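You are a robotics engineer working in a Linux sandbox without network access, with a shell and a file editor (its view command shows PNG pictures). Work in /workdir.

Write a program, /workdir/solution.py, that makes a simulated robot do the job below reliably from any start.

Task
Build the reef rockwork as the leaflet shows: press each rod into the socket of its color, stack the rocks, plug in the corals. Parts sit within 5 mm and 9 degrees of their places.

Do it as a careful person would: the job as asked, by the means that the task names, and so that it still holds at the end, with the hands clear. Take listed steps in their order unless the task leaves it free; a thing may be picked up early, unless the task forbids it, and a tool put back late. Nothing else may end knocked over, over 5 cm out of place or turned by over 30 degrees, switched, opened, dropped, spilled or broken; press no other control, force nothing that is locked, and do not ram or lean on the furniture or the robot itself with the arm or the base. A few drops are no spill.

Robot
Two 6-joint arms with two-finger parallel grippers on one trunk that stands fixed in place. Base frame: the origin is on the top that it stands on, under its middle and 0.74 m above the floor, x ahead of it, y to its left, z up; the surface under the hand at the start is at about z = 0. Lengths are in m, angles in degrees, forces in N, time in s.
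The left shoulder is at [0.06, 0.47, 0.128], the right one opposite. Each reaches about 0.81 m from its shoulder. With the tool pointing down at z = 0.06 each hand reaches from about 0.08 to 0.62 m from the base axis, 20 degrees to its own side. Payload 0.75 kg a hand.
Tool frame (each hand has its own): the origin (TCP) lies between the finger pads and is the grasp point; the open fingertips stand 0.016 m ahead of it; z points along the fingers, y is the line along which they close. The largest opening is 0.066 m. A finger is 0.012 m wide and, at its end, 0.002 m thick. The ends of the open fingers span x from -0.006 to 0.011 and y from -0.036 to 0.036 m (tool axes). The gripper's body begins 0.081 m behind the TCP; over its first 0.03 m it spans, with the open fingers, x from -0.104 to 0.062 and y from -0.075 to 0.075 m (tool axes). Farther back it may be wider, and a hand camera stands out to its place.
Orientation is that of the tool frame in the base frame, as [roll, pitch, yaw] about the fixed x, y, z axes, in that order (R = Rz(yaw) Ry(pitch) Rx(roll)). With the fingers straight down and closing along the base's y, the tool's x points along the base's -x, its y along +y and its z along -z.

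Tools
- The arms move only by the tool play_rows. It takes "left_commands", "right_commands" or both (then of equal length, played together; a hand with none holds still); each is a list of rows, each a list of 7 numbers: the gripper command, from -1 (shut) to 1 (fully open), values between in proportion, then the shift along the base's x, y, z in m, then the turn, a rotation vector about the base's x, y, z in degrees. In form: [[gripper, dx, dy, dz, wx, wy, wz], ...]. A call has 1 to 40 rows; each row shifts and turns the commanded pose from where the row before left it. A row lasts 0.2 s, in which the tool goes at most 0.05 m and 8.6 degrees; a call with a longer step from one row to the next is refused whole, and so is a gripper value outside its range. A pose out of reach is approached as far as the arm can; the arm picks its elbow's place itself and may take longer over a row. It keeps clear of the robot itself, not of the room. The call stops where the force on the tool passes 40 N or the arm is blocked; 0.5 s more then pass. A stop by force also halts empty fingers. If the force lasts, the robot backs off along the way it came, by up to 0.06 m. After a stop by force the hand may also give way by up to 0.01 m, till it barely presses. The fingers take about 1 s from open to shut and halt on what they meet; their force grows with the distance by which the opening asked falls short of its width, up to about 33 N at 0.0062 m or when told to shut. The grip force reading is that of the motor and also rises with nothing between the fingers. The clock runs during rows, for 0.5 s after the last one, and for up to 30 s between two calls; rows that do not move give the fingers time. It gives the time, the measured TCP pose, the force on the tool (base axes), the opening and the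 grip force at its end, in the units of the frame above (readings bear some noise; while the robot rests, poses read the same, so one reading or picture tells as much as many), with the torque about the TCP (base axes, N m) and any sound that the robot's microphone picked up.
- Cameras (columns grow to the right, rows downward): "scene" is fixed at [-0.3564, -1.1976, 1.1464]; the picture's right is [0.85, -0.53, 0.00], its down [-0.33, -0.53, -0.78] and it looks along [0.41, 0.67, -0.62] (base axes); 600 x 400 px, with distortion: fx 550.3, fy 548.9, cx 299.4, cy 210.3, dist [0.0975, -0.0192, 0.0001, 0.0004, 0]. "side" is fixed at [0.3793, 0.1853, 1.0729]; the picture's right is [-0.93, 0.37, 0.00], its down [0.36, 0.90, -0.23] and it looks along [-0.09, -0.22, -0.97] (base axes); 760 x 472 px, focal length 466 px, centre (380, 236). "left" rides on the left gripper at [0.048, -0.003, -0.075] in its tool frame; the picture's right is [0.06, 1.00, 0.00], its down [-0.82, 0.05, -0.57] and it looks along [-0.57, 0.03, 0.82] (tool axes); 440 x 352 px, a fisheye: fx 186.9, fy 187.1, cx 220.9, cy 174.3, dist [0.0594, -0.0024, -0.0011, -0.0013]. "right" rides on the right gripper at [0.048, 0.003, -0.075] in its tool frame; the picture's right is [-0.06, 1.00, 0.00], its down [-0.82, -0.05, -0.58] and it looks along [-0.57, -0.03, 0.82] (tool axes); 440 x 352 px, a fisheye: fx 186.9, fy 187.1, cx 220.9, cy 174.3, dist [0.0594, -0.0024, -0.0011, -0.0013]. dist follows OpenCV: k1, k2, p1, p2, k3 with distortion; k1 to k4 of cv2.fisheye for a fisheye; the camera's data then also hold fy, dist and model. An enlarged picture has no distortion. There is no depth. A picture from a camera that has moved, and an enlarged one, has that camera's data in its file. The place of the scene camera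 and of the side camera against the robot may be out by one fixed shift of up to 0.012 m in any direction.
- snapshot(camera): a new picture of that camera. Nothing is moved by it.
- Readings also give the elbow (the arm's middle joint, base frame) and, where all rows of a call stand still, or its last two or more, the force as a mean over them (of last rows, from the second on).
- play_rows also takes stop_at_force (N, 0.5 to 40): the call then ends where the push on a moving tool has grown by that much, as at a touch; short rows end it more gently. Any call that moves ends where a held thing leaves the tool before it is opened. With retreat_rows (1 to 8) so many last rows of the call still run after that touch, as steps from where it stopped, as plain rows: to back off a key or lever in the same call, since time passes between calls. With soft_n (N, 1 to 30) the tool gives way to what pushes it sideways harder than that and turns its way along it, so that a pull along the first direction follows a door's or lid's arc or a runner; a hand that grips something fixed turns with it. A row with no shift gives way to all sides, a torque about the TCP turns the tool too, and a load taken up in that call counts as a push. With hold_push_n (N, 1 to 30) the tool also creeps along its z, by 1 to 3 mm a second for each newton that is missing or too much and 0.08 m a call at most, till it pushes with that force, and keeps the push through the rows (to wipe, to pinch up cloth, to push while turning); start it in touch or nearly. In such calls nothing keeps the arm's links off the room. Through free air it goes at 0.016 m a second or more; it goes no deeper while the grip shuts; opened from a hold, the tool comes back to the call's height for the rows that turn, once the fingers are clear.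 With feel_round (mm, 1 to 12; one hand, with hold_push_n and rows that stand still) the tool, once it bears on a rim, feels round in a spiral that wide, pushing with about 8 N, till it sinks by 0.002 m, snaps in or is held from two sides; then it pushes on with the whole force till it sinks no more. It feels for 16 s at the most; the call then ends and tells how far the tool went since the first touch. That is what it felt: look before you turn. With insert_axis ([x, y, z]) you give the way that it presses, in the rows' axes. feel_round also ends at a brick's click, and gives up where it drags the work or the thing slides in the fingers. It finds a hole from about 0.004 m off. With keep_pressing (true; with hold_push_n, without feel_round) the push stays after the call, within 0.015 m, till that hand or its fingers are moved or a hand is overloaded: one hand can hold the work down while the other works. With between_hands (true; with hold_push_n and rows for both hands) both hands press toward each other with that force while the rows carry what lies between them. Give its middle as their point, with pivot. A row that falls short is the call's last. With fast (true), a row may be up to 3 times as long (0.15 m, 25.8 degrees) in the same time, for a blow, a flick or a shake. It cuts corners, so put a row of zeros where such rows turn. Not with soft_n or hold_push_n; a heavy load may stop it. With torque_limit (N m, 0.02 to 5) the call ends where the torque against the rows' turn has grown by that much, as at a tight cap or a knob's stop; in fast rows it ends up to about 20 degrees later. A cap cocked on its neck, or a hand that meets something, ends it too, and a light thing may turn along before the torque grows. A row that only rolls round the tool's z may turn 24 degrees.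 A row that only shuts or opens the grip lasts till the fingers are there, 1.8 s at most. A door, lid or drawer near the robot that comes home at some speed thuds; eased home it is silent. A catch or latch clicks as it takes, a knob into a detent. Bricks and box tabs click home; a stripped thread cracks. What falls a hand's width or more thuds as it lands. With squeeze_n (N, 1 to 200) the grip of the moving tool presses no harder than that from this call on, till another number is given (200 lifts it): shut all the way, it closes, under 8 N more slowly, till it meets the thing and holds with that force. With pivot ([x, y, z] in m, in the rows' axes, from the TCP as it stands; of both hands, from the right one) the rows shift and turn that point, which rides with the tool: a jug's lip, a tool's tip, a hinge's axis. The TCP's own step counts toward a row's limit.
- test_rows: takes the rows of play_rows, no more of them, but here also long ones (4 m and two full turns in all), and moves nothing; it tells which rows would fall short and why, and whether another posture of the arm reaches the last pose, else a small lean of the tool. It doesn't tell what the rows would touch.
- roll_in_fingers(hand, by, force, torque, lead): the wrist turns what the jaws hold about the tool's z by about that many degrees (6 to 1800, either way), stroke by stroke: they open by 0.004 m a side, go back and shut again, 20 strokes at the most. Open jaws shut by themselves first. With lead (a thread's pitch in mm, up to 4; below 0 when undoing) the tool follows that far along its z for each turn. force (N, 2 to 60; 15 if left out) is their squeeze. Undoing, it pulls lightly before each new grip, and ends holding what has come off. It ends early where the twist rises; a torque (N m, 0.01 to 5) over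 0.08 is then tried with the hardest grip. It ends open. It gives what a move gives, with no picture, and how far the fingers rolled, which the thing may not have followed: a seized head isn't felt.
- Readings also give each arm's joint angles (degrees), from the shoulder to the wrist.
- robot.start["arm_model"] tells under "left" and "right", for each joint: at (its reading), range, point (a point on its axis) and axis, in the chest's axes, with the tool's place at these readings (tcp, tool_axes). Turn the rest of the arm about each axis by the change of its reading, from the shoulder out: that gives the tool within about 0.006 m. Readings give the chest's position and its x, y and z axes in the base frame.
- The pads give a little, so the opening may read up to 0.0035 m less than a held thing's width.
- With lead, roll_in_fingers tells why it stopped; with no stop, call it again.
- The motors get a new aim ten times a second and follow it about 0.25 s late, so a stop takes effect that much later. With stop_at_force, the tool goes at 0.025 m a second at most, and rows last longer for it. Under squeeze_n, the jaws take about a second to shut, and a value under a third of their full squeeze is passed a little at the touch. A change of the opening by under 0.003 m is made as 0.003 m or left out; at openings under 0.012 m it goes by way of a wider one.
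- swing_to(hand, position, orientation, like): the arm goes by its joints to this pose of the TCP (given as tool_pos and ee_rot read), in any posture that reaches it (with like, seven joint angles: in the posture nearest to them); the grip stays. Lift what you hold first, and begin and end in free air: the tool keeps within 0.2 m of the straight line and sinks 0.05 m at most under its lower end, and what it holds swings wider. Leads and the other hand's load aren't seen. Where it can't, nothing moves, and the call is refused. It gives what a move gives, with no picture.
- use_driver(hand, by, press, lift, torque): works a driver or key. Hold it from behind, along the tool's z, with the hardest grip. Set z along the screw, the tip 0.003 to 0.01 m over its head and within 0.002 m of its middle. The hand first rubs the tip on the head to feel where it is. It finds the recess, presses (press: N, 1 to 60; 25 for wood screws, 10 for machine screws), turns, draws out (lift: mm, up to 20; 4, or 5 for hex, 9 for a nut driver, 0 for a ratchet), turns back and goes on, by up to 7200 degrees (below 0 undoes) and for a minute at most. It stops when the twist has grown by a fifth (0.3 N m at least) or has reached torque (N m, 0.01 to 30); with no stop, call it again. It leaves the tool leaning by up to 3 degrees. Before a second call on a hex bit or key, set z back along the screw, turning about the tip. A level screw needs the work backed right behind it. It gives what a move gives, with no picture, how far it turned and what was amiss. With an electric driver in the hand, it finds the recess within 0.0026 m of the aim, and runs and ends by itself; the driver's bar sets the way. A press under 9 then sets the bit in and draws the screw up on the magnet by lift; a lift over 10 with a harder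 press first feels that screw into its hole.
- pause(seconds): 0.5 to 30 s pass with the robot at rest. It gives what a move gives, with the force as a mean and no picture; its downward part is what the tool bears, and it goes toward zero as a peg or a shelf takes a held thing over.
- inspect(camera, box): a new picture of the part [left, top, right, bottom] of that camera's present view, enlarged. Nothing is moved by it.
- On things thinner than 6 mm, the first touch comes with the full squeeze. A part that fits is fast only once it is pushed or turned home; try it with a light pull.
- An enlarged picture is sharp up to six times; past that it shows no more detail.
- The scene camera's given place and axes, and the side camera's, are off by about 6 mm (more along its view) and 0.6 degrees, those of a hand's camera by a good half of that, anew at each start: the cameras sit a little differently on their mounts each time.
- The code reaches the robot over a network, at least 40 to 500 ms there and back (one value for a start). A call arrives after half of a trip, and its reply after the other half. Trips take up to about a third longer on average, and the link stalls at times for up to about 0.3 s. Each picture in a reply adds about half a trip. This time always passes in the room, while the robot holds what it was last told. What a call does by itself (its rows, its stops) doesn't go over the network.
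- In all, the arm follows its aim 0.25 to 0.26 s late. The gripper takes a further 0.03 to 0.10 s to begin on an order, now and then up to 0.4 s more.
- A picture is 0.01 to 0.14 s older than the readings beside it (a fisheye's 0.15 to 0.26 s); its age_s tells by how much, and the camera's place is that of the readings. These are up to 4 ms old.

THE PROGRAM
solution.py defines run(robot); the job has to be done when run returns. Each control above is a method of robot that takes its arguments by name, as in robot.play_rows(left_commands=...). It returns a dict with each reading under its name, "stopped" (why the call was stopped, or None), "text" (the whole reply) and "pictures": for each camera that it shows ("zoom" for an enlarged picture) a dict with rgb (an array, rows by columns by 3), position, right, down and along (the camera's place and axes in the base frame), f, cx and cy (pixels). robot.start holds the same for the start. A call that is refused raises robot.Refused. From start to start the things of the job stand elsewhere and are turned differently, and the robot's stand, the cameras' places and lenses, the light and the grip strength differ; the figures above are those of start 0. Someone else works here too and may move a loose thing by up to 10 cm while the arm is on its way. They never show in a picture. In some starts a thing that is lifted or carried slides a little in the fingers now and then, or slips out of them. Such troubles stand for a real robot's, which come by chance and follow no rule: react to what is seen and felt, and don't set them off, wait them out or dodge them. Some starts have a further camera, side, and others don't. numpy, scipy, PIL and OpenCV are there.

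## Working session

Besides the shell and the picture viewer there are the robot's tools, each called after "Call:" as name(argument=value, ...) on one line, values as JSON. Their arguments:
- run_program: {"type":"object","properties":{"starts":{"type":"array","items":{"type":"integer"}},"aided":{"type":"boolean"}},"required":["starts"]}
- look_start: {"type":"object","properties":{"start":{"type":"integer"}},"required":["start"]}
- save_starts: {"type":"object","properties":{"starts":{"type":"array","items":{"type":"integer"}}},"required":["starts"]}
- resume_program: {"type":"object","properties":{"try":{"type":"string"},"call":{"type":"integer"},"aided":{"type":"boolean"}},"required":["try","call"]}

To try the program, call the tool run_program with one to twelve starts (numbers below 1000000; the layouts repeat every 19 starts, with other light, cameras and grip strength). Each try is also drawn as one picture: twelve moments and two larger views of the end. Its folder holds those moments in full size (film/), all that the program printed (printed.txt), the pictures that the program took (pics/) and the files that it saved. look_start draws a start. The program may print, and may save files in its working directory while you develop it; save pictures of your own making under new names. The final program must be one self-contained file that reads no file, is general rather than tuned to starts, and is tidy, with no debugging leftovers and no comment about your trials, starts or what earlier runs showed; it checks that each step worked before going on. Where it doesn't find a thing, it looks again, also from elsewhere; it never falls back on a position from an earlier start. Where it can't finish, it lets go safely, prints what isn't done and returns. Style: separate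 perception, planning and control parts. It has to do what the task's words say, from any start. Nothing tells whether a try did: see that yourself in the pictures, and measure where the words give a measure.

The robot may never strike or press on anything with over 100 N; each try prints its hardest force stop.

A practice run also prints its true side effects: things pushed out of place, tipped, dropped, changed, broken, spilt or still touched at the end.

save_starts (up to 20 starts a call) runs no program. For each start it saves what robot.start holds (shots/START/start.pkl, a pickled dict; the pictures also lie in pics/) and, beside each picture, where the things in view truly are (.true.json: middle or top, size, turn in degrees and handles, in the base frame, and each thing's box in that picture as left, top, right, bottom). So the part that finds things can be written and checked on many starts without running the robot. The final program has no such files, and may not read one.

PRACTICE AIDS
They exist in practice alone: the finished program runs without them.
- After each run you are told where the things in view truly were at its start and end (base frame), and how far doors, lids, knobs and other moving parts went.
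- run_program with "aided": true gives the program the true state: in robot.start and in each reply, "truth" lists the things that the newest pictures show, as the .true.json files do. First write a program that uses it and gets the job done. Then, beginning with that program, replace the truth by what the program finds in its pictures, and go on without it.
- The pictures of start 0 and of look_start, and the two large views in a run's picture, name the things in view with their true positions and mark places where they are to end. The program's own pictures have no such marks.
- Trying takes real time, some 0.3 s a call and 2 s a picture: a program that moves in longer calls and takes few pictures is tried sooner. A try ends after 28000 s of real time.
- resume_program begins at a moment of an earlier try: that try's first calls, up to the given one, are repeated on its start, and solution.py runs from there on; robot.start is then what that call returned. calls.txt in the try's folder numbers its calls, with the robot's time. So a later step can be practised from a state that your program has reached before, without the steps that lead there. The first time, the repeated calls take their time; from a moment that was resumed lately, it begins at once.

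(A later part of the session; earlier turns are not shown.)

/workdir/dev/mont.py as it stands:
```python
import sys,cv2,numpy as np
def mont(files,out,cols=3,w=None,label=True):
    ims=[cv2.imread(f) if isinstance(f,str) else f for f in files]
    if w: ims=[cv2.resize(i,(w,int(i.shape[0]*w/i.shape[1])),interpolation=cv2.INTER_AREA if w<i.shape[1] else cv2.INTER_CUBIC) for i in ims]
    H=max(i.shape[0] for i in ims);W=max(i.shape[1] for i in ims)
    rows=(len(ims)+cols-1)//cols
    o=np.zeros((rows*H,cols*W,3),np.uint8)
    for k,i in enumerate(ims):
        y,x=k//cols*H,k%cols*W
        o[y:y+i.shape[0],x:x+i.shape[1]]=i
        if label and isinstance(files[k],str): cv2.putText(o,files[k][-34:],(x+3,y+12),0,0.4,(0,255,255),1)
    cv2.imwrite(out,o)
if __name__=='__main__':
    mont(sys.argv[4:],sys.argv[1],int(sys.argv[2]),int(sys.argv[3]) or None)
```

```bash
cd /workdir; grep -E "==|plate|leaflet|tilt| [0-9]{2,3} $" dev/lay.txt | cut -c1-110; ls
```

```text
== 0 ['scene', 'right', 'left', 'side'] [0.3369, 0.1044, 0.2125] [0.3784, -0.2518, 0.214] [0.06, 0.47, 0.0] [0
   green brain coral [0.241, -0.299, 0.013] [0.026, 0.026, 0.043] -75.0 102 
   leaflet [0.582, 0.063, 0.133] [0.42, 0.193, 0.265] -88.0 0 
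   rock base plate [0.242, -0.013, 0.009] [0.31, 0.12, 0.018] 70.0 0 
== 1 ['scene', 'right', 'left', 'side'] [0.3338, 0.253, 0.2707] [0.3392, -0.0914, 0.2124] [0.06, 0.47, 0.0] [0
   leaflet [0.586, 0.105, 0.133] [0.42, 0.193, 0.265] -87.0 0 
   rock base plate [0.321, 0.067, 0.009] [0.31, 0.12, 0.018] -128.0 0 
== 2 ['scene', 'right', 'left', 'side'] [0.3494, 0.0419, 0.2104] [0.342, -0.2406, 0.2513] [0.06, 0.47, 0.0] [0
   leaflet [0.514, -0.17, 0.133] [0.42, 0.193, 0.265] -88.0 0 
   orange polyp coral [0.198, -0.32, 0.014] [0.026, 0.026, 0.038] 49.0 99 
   rock base plate [0.21, -0.106, 0.009] [0.31, 0.12, 0.018] -94.0 0 
== 3 ['scene', 'right', 'left', 'side'] [0.3316, 0.1237, 0.2668] [0.2945, -0.197, 0.3074] [0.06, 0.47, 0.0] [0
   leaflet [0.598, -0.069, 0.133] [0.42, 0.193, 0.265] -90.0 0 
   rock base plate [0.266, 0.046, 0.009] [0.31, 0.12, 0.018] -11.0 0 
== 4 ['scene', 'right', 'left', 'side'] [0.3278, 0.1315, 0.2377] [0.3663, -0.1992, 0.2129] [0.06, 0.47, 0.0] [
   leaflet [0.608, -0.16, 0.133] [0.42, 0.193, 0.265] -85.0 0 
   rock base plate [0.248, -0.017, 0.009] [0.31, 0.12, 0.018] -93.0 0 
== 5 ['scene', 'right', 'left', 'side'] [0.3279, 0.1301, 0.2118] [0.3294, -0.1243, 0.2427] [0.06, 0.47, 0.0] [
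   leaflet [0.57, -0.073, 0.133] [0.42, 0.193, 0.265] -91.0 0 
   rock base plate [0.213, -0.027, 0.009] [0.31, 0.12, 0.018] -91.0 0 
== 6 ['scene', 'right', 'left', 'side'] [0.3185, 0.1537, 0.277] [0.3301, -0.1216, 0.2129] [0.06, 0.47, 0.0] [0
   leaflet [0.621, 0.018, 0.133] [0.42, 0.193, 0.265] -100.0 0 
   rock base plate [0.276, 0.09, 0.009] [0.31, 0.12, 0.018] 160.0 0 
== 7 ['scene', 'right', 'left', 'side'] [0.3477, 0.2323, 0.2407] [0.3492, -0.0425, 0.2117] [0.06, 0.47, 0.0] [
   leaflet [0.592, 0.033, 0.133] [0.42, 0.193, 0.265] -92.0 0 
   rock base plate [0.29, 0.071, 0.009] [0.31, 0.12, 0.018] 111.0 0 
== 8 ['scene', 'right', 'left', 'side'] [0.2708, 0.2291, 0.3049] [0.3468, -0.0548, 0.2107] [0.06, 0.47, 0.0] [
   leaflet [0.605, 0.077, 0.133] [0.42, 0.193, 0.265] -77.0 0 
   rock base plate [0.248, 0.071, 0.009] [0.31, 0.12, 0.018] -91.0 0 
== 9 ['scene', 'right', 'left', 'side'] [0.3353, 0.1082, 0.2124] [0.3108, -0.1689, 0.2738] [0.06, 0.47, 0.0] [
   leaflet [0.608, -0.015, 0.133] [0.42, 0.193, 0.265] -89.0 0 
   rock base plate [0.255, -0.033, 0.009] [0.31, 0.12, 0.018] -170.0 0 
== 10 ['scene', 'right', 'left', 'side'] [0.38, 0.4336, 0.2671] [0.401, -0.5935, 0.1961] [0.06, 0.47, 0.0] [0.
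   leaflet [0.569, 0.166, 0.133] [0.42, 0.193, 0.265] -95.0 0 
   rock base plate [0.244, 0.05, 0.009] [0.31, 0.12, 0.018] -89.0 0 
== 11 ['scene', 'right', 'left', 'side'] [0.3082, 0.284, 0.3356] [0.2863, -0.0129, 0.2108] [0.06, 0.47, 0.0] [
   leaflet [0.612, 0.093, 0.133] [0.42, 0.193, 0.265] -84.0 0 
   rock base plate [0.241, 0.089, 0.009] [0.31, 0.12, 0.018] -82.0 0 
== 12 ['scene', 'right', 'left', 'side'] [0.3394, 0.2437, 0.26] [0.3497, -0.0332, 0.2098] [0.06, 0.47, 0.0] [0
   leaflet [0.579, 0.063, 0.133] [0.42, 0.193, 0.265] -89.0 0 
   rock base plate [0.245, 0.06, 0.009] [0.31, 0.12, 0.018] -90.0 0 
== 13 ['scene', 'right', 'left', 'side'] [0.3057, 0.2863, 0.3304] [0.2868, -0.0069, 0.2121] [0.06, 0.47, 0.0] 
   leaflet [0.619, 0.107, 0.133] [0.42, 0.193, 0.265] -100.0 0 
   rock base plate [0.148, -0.005, 0.009] [0.31, 0.12, 0.018] -88.0 0 
== 14 ['scene', 'right', 'left', 'side'] [0.2876, -0.0115, 0.2093] [0.2926, -0.2998, 0.3124] [0.06, 0.47, 0.0]
   leaflet [0.602, -0.158, 0.133] [0.42, 0.193, 0.265] -98.0 0 
   rock base plate [0.245, -0.071, 0.009] [0.31, 0.12, 0.018] -91.0 0 
== 15 ['scene', 'right', 'left', 'side'] [0.4091, 0.3684, 0.2549] [0.3502, -0.0304, 0.2116] [0.06, 0.47, 0.0] 
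   leaflet [0.567, 0.037, 0.133] [0.42, 0.193, 0.265] -101.0 0 
   rock base plate [0.162, 0.079, 0.009] [0.31, 0.12, 0.018] -81.0 0 
== 16 ['scene', 'right', 'left', 'side'] [0.2664, 0.3788, 0.2894] [0.3944, -0.4686, 0.202] [0.06, 0.47, 0.0] [
   rock base plate [0.243, 0.173, 0.009] [0.31, 0.12, 0.018] -170.0 0 
== 17 ['scene', 'right', 'left', 'side'] [0.3949, 0.3088, 0.2446] [0.344, -0.0694, 0.2118] [0.06, 0.47, 0.0] [
   leaflet [0.578, 0.031, 0.133] [0.42, 0.193, 0.265] -90.0 0 
   rock base plate [0.195, 0.068, 0.009] [0.31, 0.12, 0.018] 75.0 0 
== 18 ['scene', 'right', 'left', 'side'] [0.3299, 0.2574, 0.2358] [0.34, -0.0879, 0.2336] [0.06, 0.47, 0.0] [0
   leaflet [0.612, 0.046, 0.133] [0.42, 0.193, 0.265] -95.0 0 
   rock base plate [0.166, 0.048, 0.009] [0.31, 0.12, 0.018] -93.0 0 
dev
pics
runs
shots
start0
```

View /workdir/dev/m2.png

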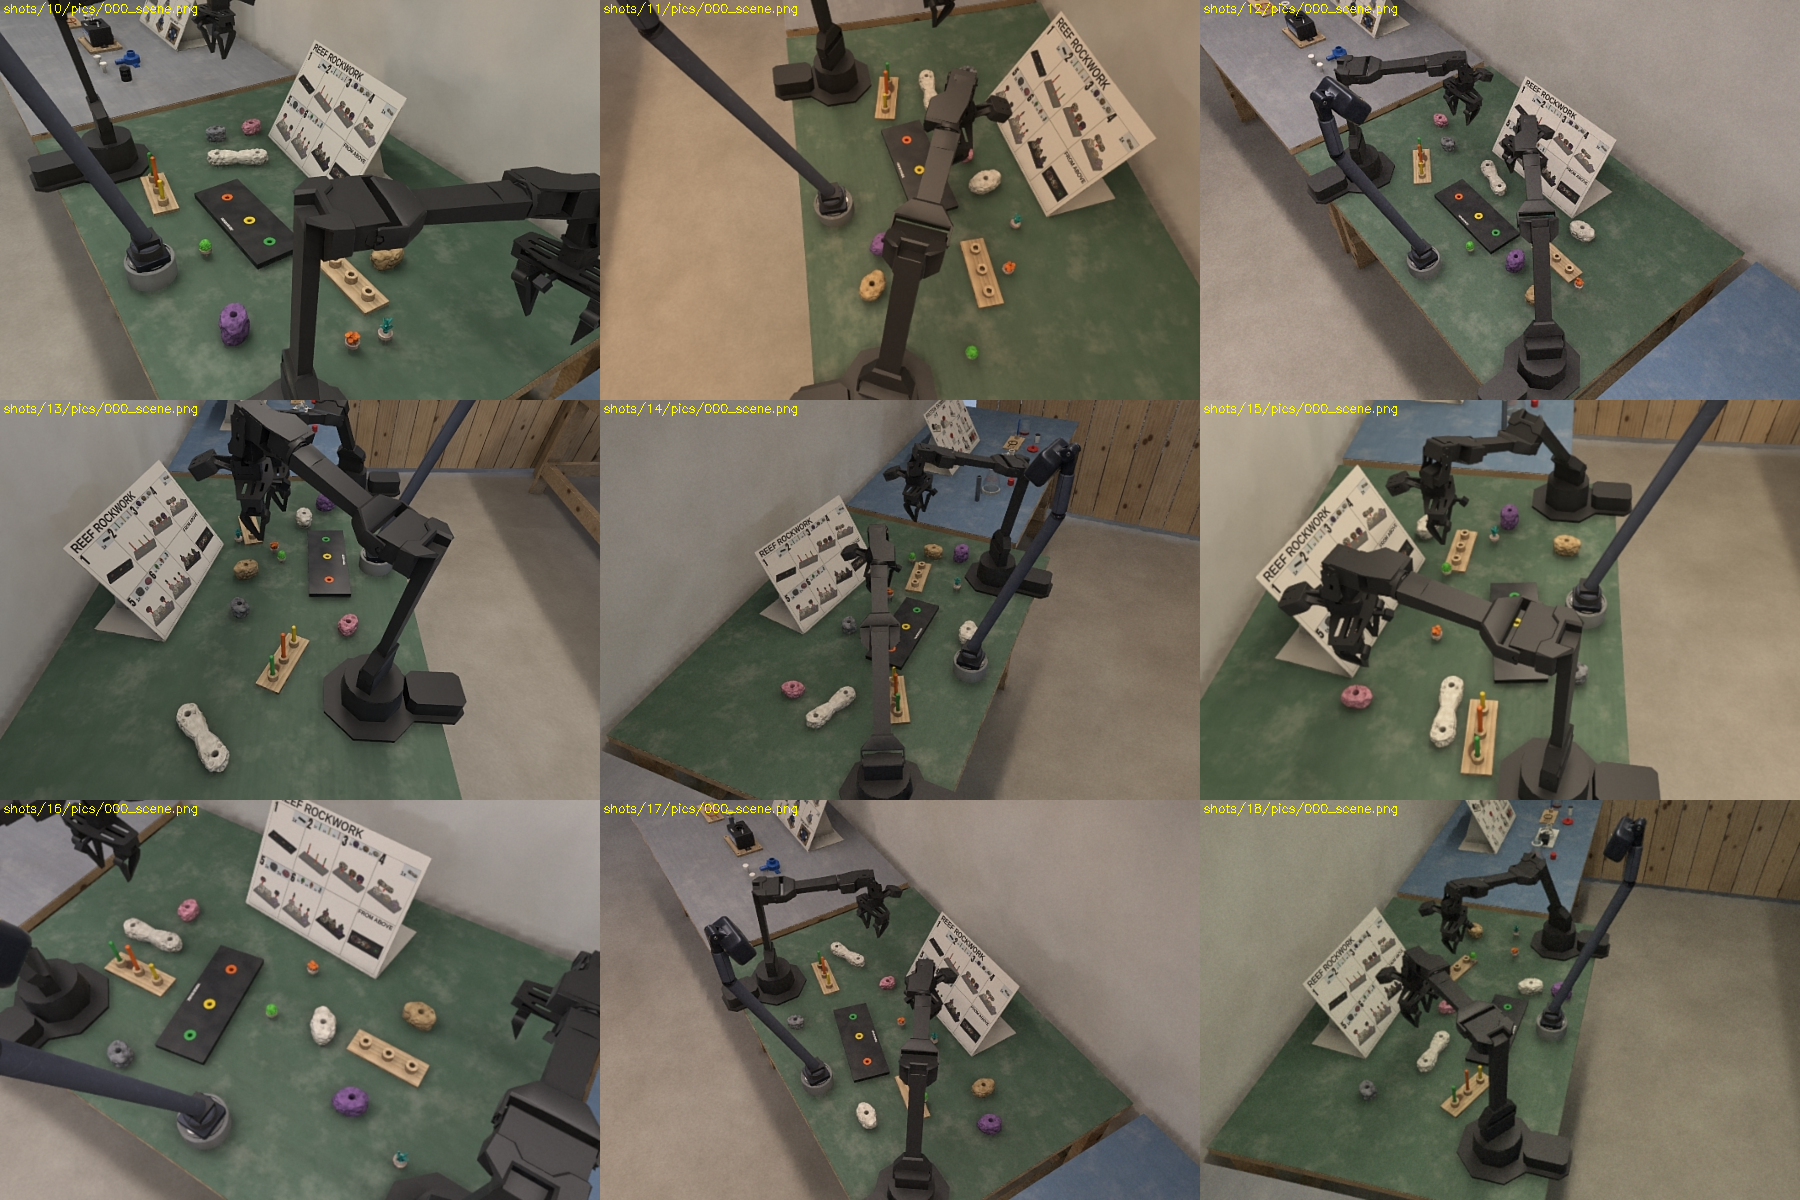

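```bash
cd /workdir; grep -A17 "== 16" dev/lay.txt | cut -c1-120; grep "==" dev/lay.txt | cut -c1-50; cat > solution.py <<'E'
import numpy as np, cv2, time
def run(robot):
    print([m for m in dir(robot) if not m.startswith('_')])
    st=robot.start
    print(st.keys())
    print(st.get('truth'))
    r=robot.inspect(camera='scene', box=[240,0,440,180])
    print(r.keys(), r['text'])
    for k,p in r['pictures'].items(): print(k,{a:(b if a!='rgb' else b.shape) for a,b in p.items()})
    for b in ([250,0,350,90],[340,20,440,110],[240,60,340,150],[320,90,420,180]):
        r=robot.inspect(camera='scene', box=b)
    r=robot.inspect(camera='left', box=[150,50,290,190])
    for k,p in r['pictures'].items(): print(k,{a:(b if a!='rgb' else b.shape) for a,b in p.items()})
    r=robot.snapshot(camera='left')
    print(r['text'])
    r=robot.play_rows(left_commands=[[1,0,0,0.01,0,0,0]])
    print(r['text'], r['pictures'].keys())
    import inspect
    for m in dir(robot):
        if not m.startswith('_') and callable(getattr(robot,m)):
            try: print(m, inspect.signature(getattr(robot,m)), getattr(robot,m).__doc__)
            except Exception as e: print(m,e)
E
```

```text
== 16 ['scene', 'right', 'left', 'side'] [0.2664, 0.3788, 0.2894] [0.3944, -0.4686, 0.202] [0.06, 0.47, 0.0] [0.06, -0.4
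   beige rock [0.455, -0.254, 0.021] [0.076, 0.056, 0.042] 82.0 0 
   frag holder [0.33, -0.24, 0.014] [0.17, 0.06, 0.028] -90.0 0 
   green brain coral [0.286, 0.035, 0.022] [0.026, 0.026, 0.043] 47.0 0 
   green rod [0.209, 0.427, 0.051] [0.01, 0.01, 0.082] -87.0 0 
   grey rock [0.024, 0.249, 0.018] [0.06, 0.049, 0.036] -127.0 0 
   long arch rock [0.317, 0.423, 0.015] [0.168, 0.05, 0.03] 98.0 0 
   orange polyp coral [0.442, 0.021, 0.019] [0.026, 0.026, 0.038] 112.0 0 
   orange rod [0.212, 0.372, 0.06] [0.01, 0.01, 0.1] -87.0 0 
   pink rock [0.434, 0.403, 0.016] [0.067, 0.048, 0.032] 11.0 0 
   purple rock [0.19, -0.224, 0.025] [0.075, 0.053, 0.05] -59.0 0 
   rock base plate [0.243, 0.173, 0.009] [0.31, 0.12, 0.018] -170.0 0 
   rod holder [0.212, 0.372, 0.014] [0.17, 0.06, 0.028] -87.0 0 
   teal staghorn coral [0.139, -0.36, 0.028] [0.026, 0.026, 0.055] 144.0 0 
   white rock [0.316, -0.084, 0.021] [0.089, 0.058, 0.042] 32.0 0 
   yellow rod [0.215, 0.317, 0.044] [0.01, 0.01, 0.068] -87.0 0 
== 17 ['scene', 'right', 'left', 'side'] [0.3949, 0.3088, 0.2446] [0.344, -0.0694, 0.2118] [0.06, 0.47, 0.0] [0.06, -0.4
   beige rock [0.434, -0.306, 0.021] [0.076, 0.056, 0.042] -8.0 0 
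== 0 ['scene', 'right', 'left', 'side'] [0.3369, 0
== 1 ['scene', 'right', 'left', 'side'] [0.3338, 0
== 2 ['scene', 'right', 'left', 'side'] [0.3494, 0
== 3 ['scene', 'right', 'left', 'side'] [0.3316, 0
== 4 ['scene', 'right', 'left', 'side'] [0.3278, 0
== 5 ['scene', 'right', 'left', 'side'] [0.3279, 0
== 6 ['scene', 'right', 'left', 'side'] [0.3185, 0
== 7 ['scene', 'right', 'left', 'side'] [0.3477, 0
== 8 ['scene', 'right', 'left', 'side'] [0.2708, 0
== 9 ['scene', 'right', 'left', 'side'] [0.3353, 0
== 10 ['scene', 'right', 'left', 'side'] [0.38, 0.
== 11 ['scene', 'right', 'left', 'side'] [0.3082, 
== 12 ['scene', 'right', 'left', 'side'] [0.3394, 
== 13 ['scene', 'right', 'left', 'side'] [0.3057, 
== 14 ['scene', 'right', 'left', 'side'] [0.2876, 
== 15 ['scene', 'right', 'left', 'side'] [0.4091, 
== 16 ['scene', 'right', 'left', 'side'] [0.2664, 
== 17 ['scene', 'right', 'left', 'side'] [0.3949, 
== 18 ['scene', 'right', 'left', 'side'] [0.3299, 
```

Call:
run_program(starts=[16], aided=true)

```text
start 16: the program ran to its end; ended at 2 s after 8 calls; force stops 0; side effects: none; picture: runs/003_start16/film.png
truly, at the start (base frame, m): rock base plate middle [0.243, 0.173, 0.009], turned -170.0 degrees; white rock middle [0.316, -0.084, 0.021], turned 32.0 degrees; beige rock middle [0.455, -0.254, 0.021], turned 82.0 degrees; purple rock middle [0.19, -0.224, 0.025], turned -59.0 degrees; pink rock middle [0.434, 0.403, 0.016], turned 11.0 degrees; grey rock middle [0.024, 0.249, 0.018], turned -127.0 degrees; long arch rock middle [0.317, 0.423, 0.015], turned 98.0 degrees; teal staghorn coral middle [0.139, -0.36, 0.028], turned 144.0 degrees; orange polyp coral middle [0.442, 0.021, 0.019], turned 112.0 degrees; green brain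 coral middle [0.286, 0.035, 0.022], turned 47.0 degrees; orange rod middle [0.212, 0.372, 0.06], turned -87.0 degrees; yellow rod middle [0.215, 0.317, 0.044], turned -87.0 degrees; green rod middle [0.209, 0.427, 0.051], turned -87.0 degrees; rod holder middle [0.212, 0.372, 0.014], turned -87.0 degrees; frag holder middle [0.33, -0.24, 0.014], turned -90.0 degrees
truly, at the end (base frame, m): rock base plate middle [0.243, 0.173, 0.009], turned -170.0 degrees; white rock middle [0.316, -0.084, 0.021], turned 32.0 degrees; beige rock middle [0.455, -0.254, 0.021], turned 82.0 degrees; purple rock middle [0.19, -0.224, 0.025], turned -59.0 degrees; pink rock middle [0.434, 0.403, 0.016], turned 11.0 degrees; grey rock middle [0.024, 0.249, 0.018], turned -127.0 degrees; long arch rock middle [0.317, 0.423, 0.015], turned 98.0 degrees; teal staghorn coral middle [0.139, -0.36, 0.028], turned 144.0 degrees; orange polyp coral middle [0.442, 0.021, 0.019], turned 112.0 degrees; green brain coral middle [0.286, 0.035, 0.022], turned 47.0 degrees; orange rod middle [0.212, 0.372, 0.06], turned -87.0 degrees; yellow rod middle [0.215, 0.317, 0.044], turned -87.0 degrees; green rod middle [0.209, 0.427, 0.051], turned -87.0 degrees; rod holder middle [0.212, 0.372, 0.014], turned -87.0 degrees; frag holder middle [0.33, -0.24, 0.014], turned -90.0 degrees
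oral', 'centre': [0.442, 0.021, 0.019], 'size': [0.026, 0.026, 0.038], 'yaw': 112.0, 'tilt': 0, 'foot_top_z': [0.0, 0.038]}, {'name': 'green brain coral', 'centre': [0.286, 0.035, 0.022], 'size': [0.026, 0.026, 0.043], 'yaw': 47.0, 'tilt': 0, 'foot_top_z': [0.0, 0.043]}, {'name': 'orange rod', 'centre': [0.212, 0.372, 0.06], 'size': [0.01, 0.01, 0.1], 'yaw': -87.0, 'tilt': 0, 'foot_top_z': [0.01, 0.11]}, {'name': 'yellow rod', 'centre': [0.215, 0.317, 0.044], 'size': [0.01, 0.01, 0.068], 'yaw': -87.0, 'tilt': 0, 'foot_top_z': [0.01, 0.078]}, {'name': 'green rod', 'centre': [0.209, 0.427, 0.051], 'size': [0.01, 0.01, 0.082], 'yaw': -87.0, 'tilt': 0, 'foot_top_z': [0.01, 0.092]}, {'name': 'rod holder', 'centre': [0.212, 0.372, 0.014], 'size': [0.17, 0.06, 0.028], 'yaw': -87.0, 'tilt': 0, 'foot_top_z': [0.0, 0.028]}, {'name': 'frag holder', 'centre': [0.33, -0.24, 0.014], 'size': [0.17, 0.06, 0.028], 'yaw': -90.0, 'tilt': 0, 'foot_top_z': [0.0, 0.028]}]
dict_keys(['stopped', 'text', '2.24 times; it has an f, cx and cy of its own', 'truth', 'pictures']) 2.24 times; it has an f, cx and cy of its own
zoom {'position': array([-0.1749, -0.3476,  0.9523]), 'right': array([ 0.5351, -0.8448,  0.    ]), 'down': array([-0.7083, -0.4487, -0.545 ]), 'along': array([ 0.4604,  0.2916, -0.8385]), 'f': 1080.2, 'cx': 210.3, 'cy': 463.1, 'age_s': 0.025, 'rgb': (396, 600, 3)}
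zoom {'position': array([0.2194, 0.375 , 0.3665]), 'right': array([-0.0586,  0.9982,  0.0096]), 'down': array([0.8256, 0.043 , 0.5627]), 'along': array([ 0.5613,  0.0409, -0.8266]), 'f': 491.6, 'cx': 222.9, 'cy': 393.7, 'age_s': 0.208, 'rgb': (440, 440, 3)}
taken
time_s: 1.7
left_tool_pos: [0.265, 0.3797, 0.2972]
left_ee_rot: [179.4, -1.2, -180.0]
left_ft_force: [-2.4, 0.7, -3.6]
left_wrist_torque: [-0.07, -0.05, -0.04]
left_finger_gap: 0.066
left_gripper_force: 0.1
left_joint angles: [23.9, -23.2, 0.0, 99.7, -0.1, 104.8, 23.8]
left_elbow: [0.002, 0.4959, 0.4271]
right_tool_pos: [0.3944, -0.4686, 0.202]
right_ee_rot: [-179.9, -1.2, -179.4]
right_ft_force: [0.2, 0.6, -0.8]
right_wrist_torque: [-0.07, -0.05, -0.02]
right_finger_gap: 0.066
right_gripper_force: 0.0
right_joint angles: [0.3, -3.7, 0.0, 99.4, -0.1, 85.6, -0.4]
right_elbow: [0.1, -0.4701, 0.431]
left joints allow a turn about the tool's z of: [190.0, -150.0]
chest position: [0.0003, -0.0001, 0.1282]
chest axes: [[1.0, 0.0, 0.0], [0.0, 1.0, 0.0], [0.0, 0.0, 1.0]] dict_keys([])
Refused no signature found for builtin type <class '__main__.Refused'>
```

```bash
cd /workdir; ls -R runs/003_start16; cat runs/003_start16/calls.txt; tail -20 runs/003_start16/printed.txt | cut -c1-300; head -2 runs/003_start16/printed.txt; python3 dev/mont.py dev/m.png 2 900 runs/003_start16/pics/00{2,3,4,5}*zoom*.png
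```

```text
runs/003_start16:
calls.txt
film
film.png
pics
printed.txt
solution.py

runs/003_start16/film:
00_0s.png
01_0s.png
02_0s.png
03_0s.png
04_0s.png
05_0s.png
06_2s.png
07_2s.png
08_2s.png
09_2s.png
10_2s.png
11_2s.png

runs/003_start16/pics:
000_left.json
000_left.png
000_right.json
000_right.png
000_scene.json
000_scene.png
000_side.json
000_side.png
001_zoom.json
001_zoom.png
002_zoom.json
002_zoom.png
003_zoom.json
003_zoom.png
004_zoom.json
004_zoom.png
005_zoom.json
005_zoom.png
006_zoom.json
006_zoom.png
007_left.json
007_left.png
1 0.1 s inspect
2 0.2 s inspect
3 0.4 s inspect
4 0.5 s inspect
5 0.6 s inspect
6 0.8 s inspect
7 0.9 s snapshot
8 1.7 s play_rows
left_tool_pos: [0.265, 0.3797, 0.2972]
left_ee_rot: [179.4, -1.2, -180.0]
left_ft_force: [-2.4, 0.7, -3.6]
left_wrist_torque: [-0.07, -0.05, -0.04]
left_finger_gap: 0.066
left_gripper_force: 0.1
left_joint angles: [23.9, -23.2, 0.0, 99.7, -0.1, 104.8, 23.8]
left_elbow: [0.002, 0.4959, 0.4271]
right_tool_pos: [0.3944, -0.4686, 0.202]
right_ee_rot: [-179.9, -1.2, -179.4]
right_ft_force: [0.2, 0.6, -0.8]
right_wrist_torque: [-0.07, -0.05, -0.02]
right_finger_gap: 0.066
right_gripper_force: 0.0
right_joint angles: [0.3, -3.7, 0.0, 99.4, -0.1, 85.6, -0.4]
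right_elbow: [0.1, -0.4701, 0.431]
left joints allow a turn about the tool's z of: [190.0, -150.0]
chest position: [0.0003, -0.0001, 0.1282]
chest axes: [[1.0, 0.0, 0.0], [0.0, 1.0, 0.0], [0.0, 0.0, 1.0]] dict_keys([])
Refused no signature found for builtin type <class '__main__.Refused'>
['Refused', 'start']
dict_keys(['stopped', 'text', 'time_s', 'left_tool_pos', 'left_ee_rot', 'left_ft_force', 'left_wrist_torque', 'left_finger_gap', 'left_gripper_force', 'left_joint angles', 'left_elbow', 'right_tool_pos', 'right_ee_rot', 'right_ft_force', 'right_wrist_torque', 'right_finger_gap', 'right_gripper_force', 'right_joint angles', 'right_elbow', 'chest position', 'chest axes', 'truth', 'pictures', 'arm_model'])
```

View /workdir/runs/003_start16/film.png

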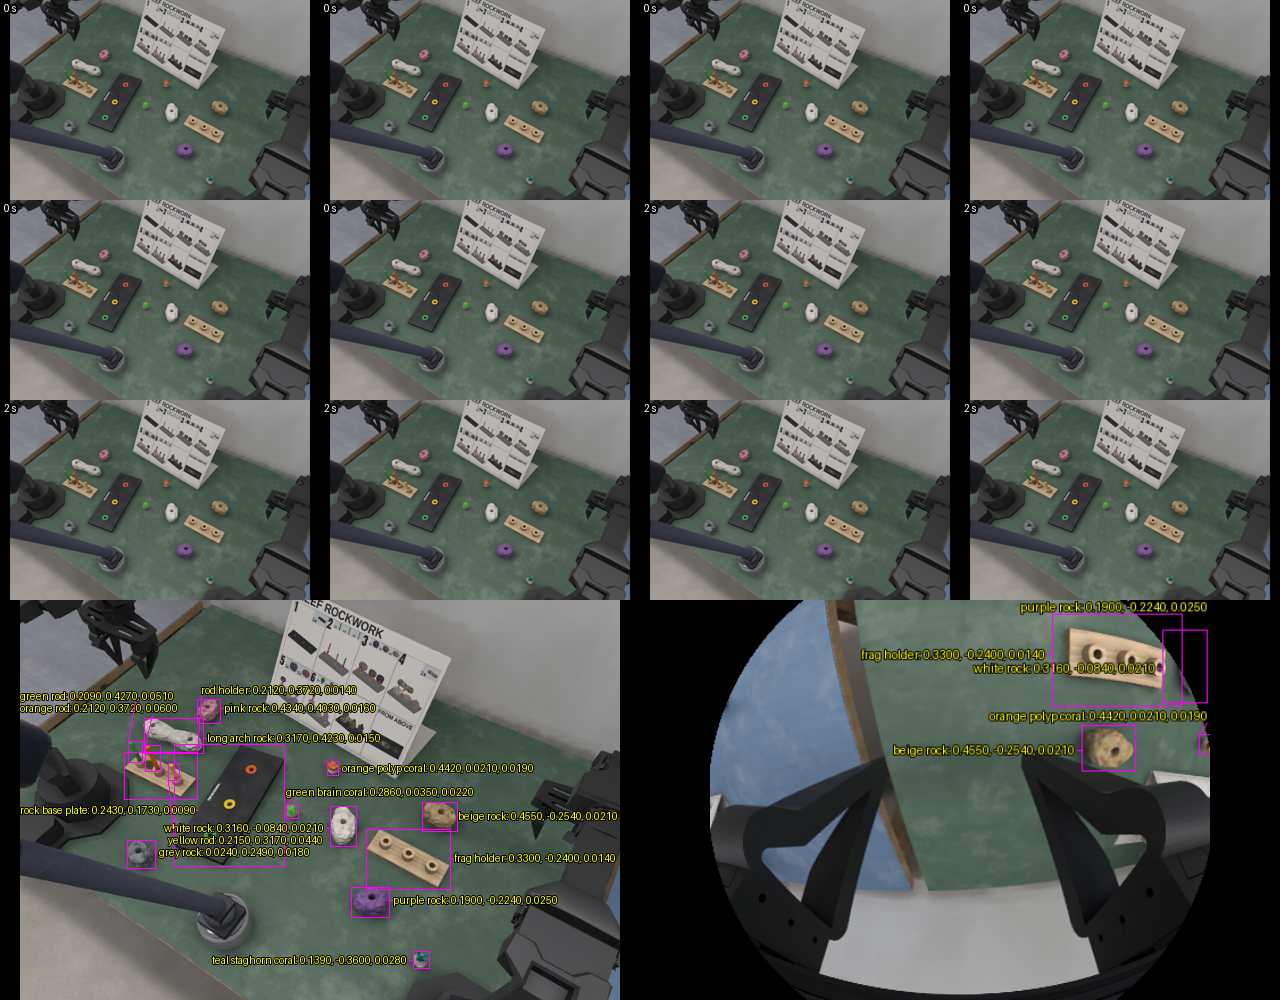

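View /workdir/dev/m.png

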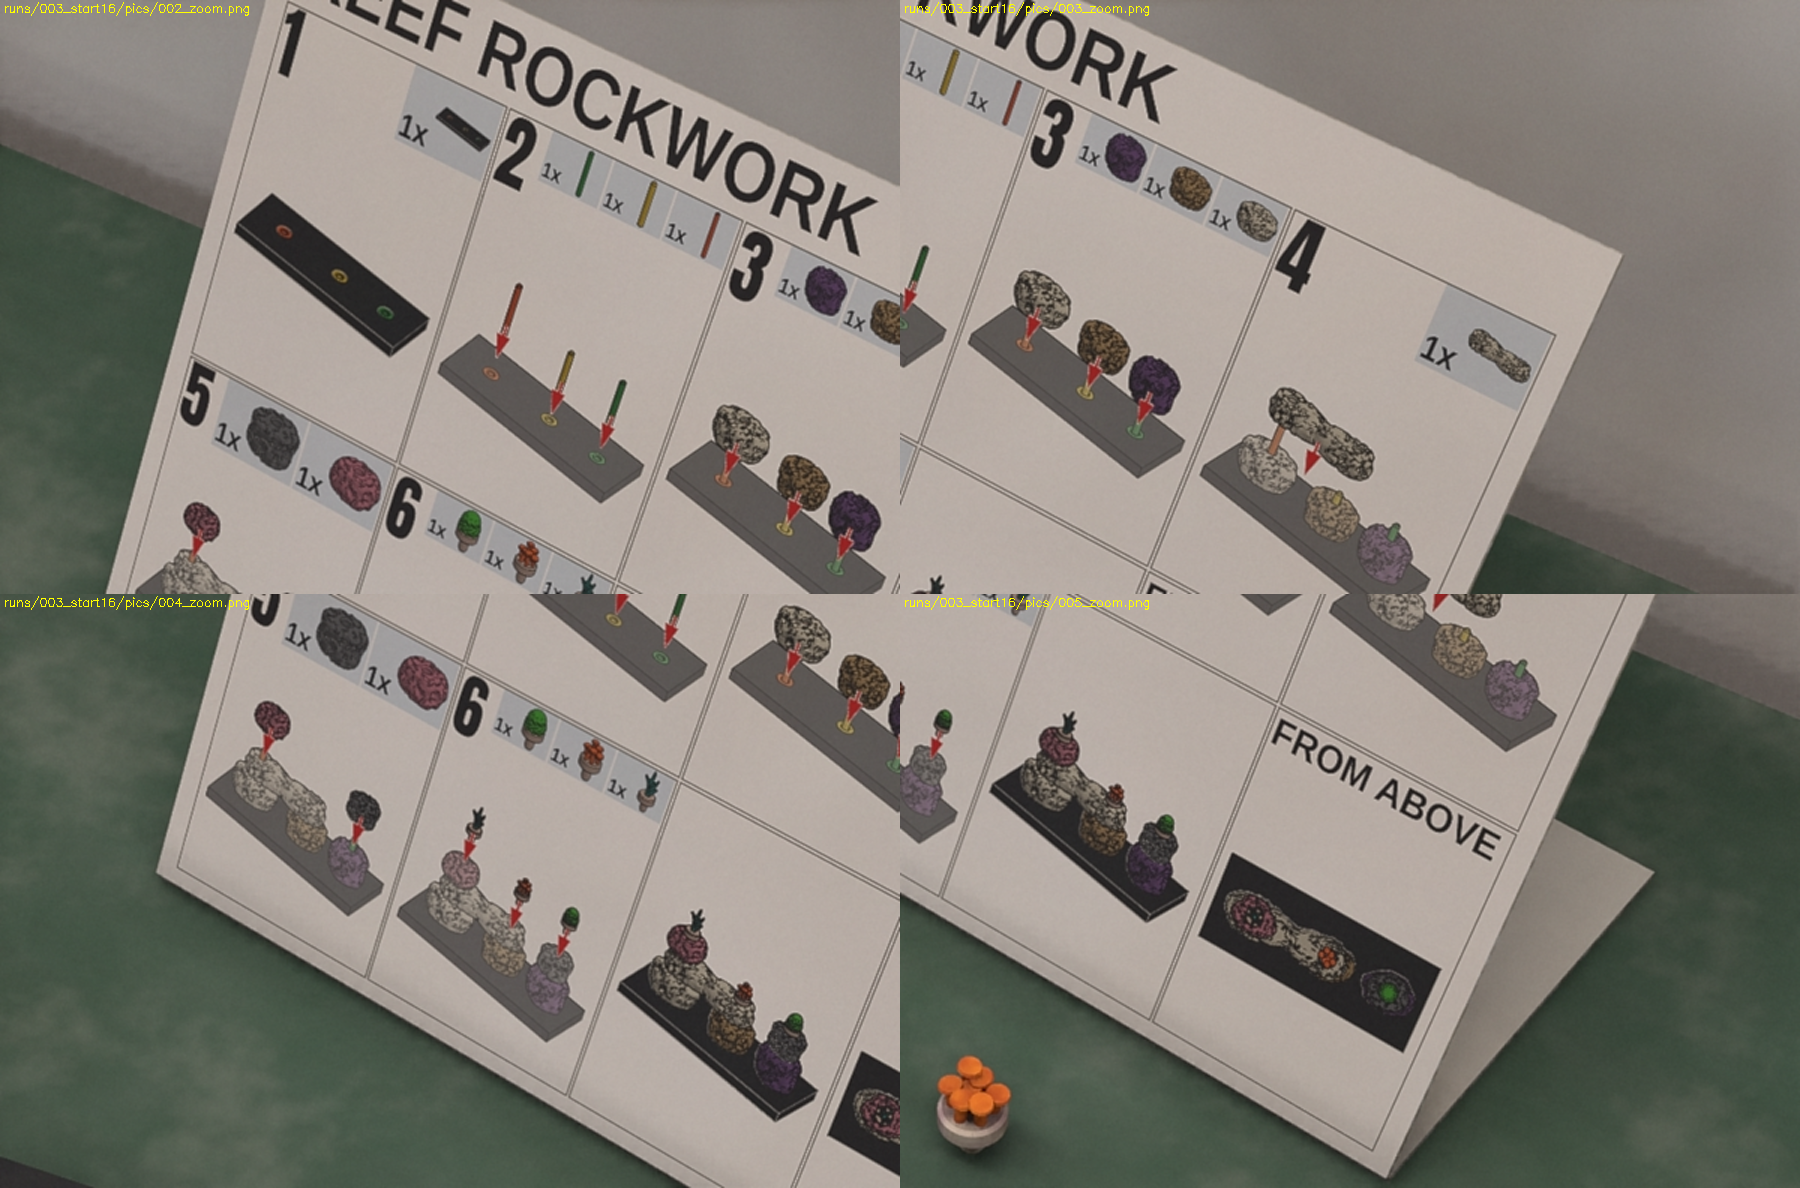

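```bash
cd /workdir
cat > solution.py <<'E'
import numpy as np, cv2, time, pickle, os, sys
from scipy.spatial.transform import Rotation as Ro
def run(robot):
    print(os.getcwd(), os.path.exists('/workdir/dev/mont.py'), os.cpu_count())
    log=[]
    def play(h,rows,**k):
        r=robot.play_rows(**{h+'_commands':[list(map(float,x)) for x in rows]},**k)
        log.append((h,rows,k,r))
        print(np.round(np.sum(np.array(rows)[:,1:],0),4).tolist(),len(rows),'->',r['time_s'],r[h+'_tool_pos'],r[h+'_ee_rot'],r[h+'_ft_force'],r[h+'_joint angles'],r['stopped'])
        return r
    Z=[1,0,0,0,0,0,0]
    h='left'
    print(robot.start['left_tool_pos'],robot.start['left_ee_rot'])
    for i in range(3): play(h,[Z])
    play(h,[Z]*10)
    for ax in (1,2,3):
        for s in (1,-1):
            for i in range(6):
                r=list(Z); r[ax]=0.001*s; play(h,[r])
    for ax in (1,2,3):
        for s in (1,-1):
            r=list(Z); r[ax]=0.01*s; play(h,[r]*5); play(h,[Z]*3)
    for ax in (4,5,6):
        for s in (1,-1):
            for i in range(4):
                r=list(Z); r[ax]=1*s; play(h,[r])
    r=robot.test_rows(left_commands=[[1,0,-0.5,-0.1,0,0,0],[1,0,-0.2,0,0,0,0]])
    print(r)
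    pickle.dump(log,open('log.pkl','wb'))
E
```

```text
(no output)
```

Call:
run_program(starts=[16])

```text
start 16: the program ran to its end; ended at 70 s after 77 calls; force stops 0; side effects: none; picture: runs/004_start16/film.png
truly, at the start (base frame, m): rock base plate middle [0.243, 0.173, 0.009], turned -170.0 degrees; white rock middle [0.316, -0.084, 0.021], turned 32.0 degrees; beige rock middle [0.455, -0.254, 0.021], turned 82.0 degrees; purple rock middle [0.19, -0.224, 0.025], turned -59.0 degrees; pink rock middle [0.434, 0.403, 0.016], turned 11.0 degrees; grey rock middle [0.024, 0.249, 0.018], turned -127.0 degrees; long arch rock middle [0.317, 0.423, 0.015], turned 98.0 degrees; teal staghorn coral middle [0.139, -0.36, 0.028], turned 144.0 degrees; orange polyp coral middle [0.442, 0.021, 0.019], turned 112.0 degrees; green brain coral middle [0.286, 0.035, 0.022], turned 47.0 degrees; orange rod middle [0.212, 0.372, 0.06], turned -87.0 degrees; yellow rod middle [0.215, 0.317, 0.044], turned -87.0 degrees; green rod middle [0.209, 0.427, 0.051], turned -87.0 degrees; rod holder middle [0.212, 0.372, 0.014], turned -87.0 degrees; frag holder middle [0.33, -0.24, 0.014], turned -90.0 degrees
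truly, at the end (base frame, m): rock base plate middle [0.243, 0.173, 0.009], turned -170.0 degrees; white rock middle [0.316, -0.084, 0.021], turned 32.0 degrees; beige rock middle [0.455, -0.254, 0.021], turned 82.0 degrees; purple rock middle [0.19, -0.224, 0.025], turned -59.0 degrees; pink rock middle [0.434, 0.403, 0.016], turned 11.0 degrees; grey rock middle [0.024, 0.249, 0.018], turned -127.0 degrees; long arch rock middle [0.317, 0.423, 0.015], turned 98.0 degrees; teal staghorn coral middle [0.139, -0.36, 0.028], turned 144.0 degrees; orange polyp coral middle [0.442, 0.021, 0.019], turned 112.0 degrees; green brain coral middle [0.286, 0.035, 0.022], turned 47.0 degrees; orange rod middle [0.212, 0.372, 0.06], turned -87.0 degrees; yellow rod middle [0.215, 0.317, 0.044], turned -87.0 degrees; green rod middle [0.209, 0.427, 0.051], turned -87.0 degrees; rod holder middle [0.212, 0.372, 0.014], turned -87.0 degrees; frag holder middle [0.33, -0.24, 0.014], turned -90.0 degrees
 23.6] None
[0, 0, 0, 0, 1, 0] 1 -> 58.3 [0.2655, 0.3782, 0.2886] [179.4, -2.6, 179.9] [-1.9, 0.0, -1.5] [23.6, -22.5, 0.0, 100.9, 0.6, 104.3, 23.5] None
[0, 0, 0, 0, 1, 0] 1 -> 59.1 [0.2655, 0.3783, 0.287] [179.2, -4.0, 179.9] [-2.8, 1.2, -3.0] [23.2, -21.7, 0.0, 100.6, 0.9, 105.1, 23.3] None
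[0, 0, 0, 0, 1, 0] 1 -> 59.9 [0.2648, 0.3783, 0.2874] [179.4, -5.1, 179.9] [-2.0, 0.3, -2.9] [22.9, -21.2, 0.0, 100.2, 1.5, 105.9, 23.0] None
[0, 0, 0, 0, -1, 0] 1 -> 60.6 [0.2672, 0.3782, 0.2876] [179.5, -4.3, 179.9] [0.6, -0.7, 1.1] [22.8, -21.2, 0.0, 100.2, 1.2, 105.2, 23.0] None
[0, 0, 0, 0, -1, 0] 1 -> 61.5 [0.2683, 0.3787, 0.2894] [179.7, -3.1, 179.9] [2.5, -0.2, 1.9] [22.9, -21.8, 0.0, 100.2, 1.0, 104.6, 23.0] None
[0, 0, 0, 0, -1, 0] 1 -> 62.2 [0.2689, 0.3783, 0.2901] [179.5, -2.2, 180.0] [2.3, -1.3, 2.4] [23.4, -22.1, 0.0, 100.4, 0.4, 104.0, 23.3] None
[0, 0, 0, 0, -1, 0] 1 -> 63.0 [0.2687, 0.3792, 0.2898] [179.7, -0.9, -180.0] [2.2, -0.2, 2.5] [23.5, -23.0, 0.0, 101.1, 0.1, 102.9, 23.4] None
[0, 0, 0, 0, 0, 1] 1 -> 63.9 [0.268, 0.3788, 0.2895] [179.6, -0.9, -179.0] [2.4, 0.2, 1.3] [23.7, -23.1, 0.0, 101.1, 0.0, 103.0, 24.6] None
[0, 0, 0, 0, 0, 1] 1 -> 64.7 [0.2678, 0.379, 0.2895] [179.5, -1.0, -178.0] [1.1, 1.1, -0.1] [23.7, -23.1, 0.0, 101.2, 0.0, 103.0, 25.7] None
[0, 0, 0, 0, 0, 1] 1 -> 65.4 [0.2675, 0.3791, 0.2895] [179.4, -1.0, -177.0] [-0.3, -0.4, -0.4] [23.7, -23.1, 0.0, 101.2, 0.0, 103.1, 26.7] None
[0, 0, 0, 0, 0, 1] 1 -> 66.2 [0.2682, 0.3786, 0.2894] [179.6, -0.8, -176.2] [2.5, -1.1, 2.1] [23.7, -23.1, 0.0, 101.2, 0.0, 102.9, 27.5] None
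[0, 0, 0, 0, 0, -1] 1 -> 67.0 [0.2678, 0.379, 0.2893] [179.5, -0.9, -176.5] [0.2, -0.3, -0.1] [23.7, -23.1, 0.0, 101.2, 0.0, 103.0, 27.2] None
[0, 0, 0, 0, 0, -1] 1 -> 67.8 [0.2676, 0.3791, 0.2893] [179.4, -1.0, -177.5] [0.1, 0.3, -0.1] [23.7, -23.1, 0.0, 101.2, -0.1, 103.1, 26.2] None
[0, 0, 0, 0, 0, -1] 1 -> 68.6 [0.2684, 0.3786, 0.2893] [179.6, -0.8, -178.8] [1.6, -1.5, 2.3] [23.8, -23.1, 0.0, 101.2, -0.1, 102.8, 24.9] None
[0, 0, 0, 0, 0, -1] 1 -> 69.4 [0.2684, 0.3787, 0.2892] [179.5, -0.7, -179.4] [1.6, -0.4, 0.7] [23.7, -23.1, 0.0, 101.2, -0.1, 102.8, 24.3] None
{'stopped': None, 'text': 'left hand would fall short: row 1, 2 (row 1: the arm is stretched; short by 0.101 m and 0.0 degrees; no clear posture reaches the last pose from here)', 'left hand would fall short': 'row 1, 2 (row 1: the arm is stretched; short by 0.101 m and 0.0 degrees; no clear posture reaches the last pose from here)', 'pictures': {}}
```

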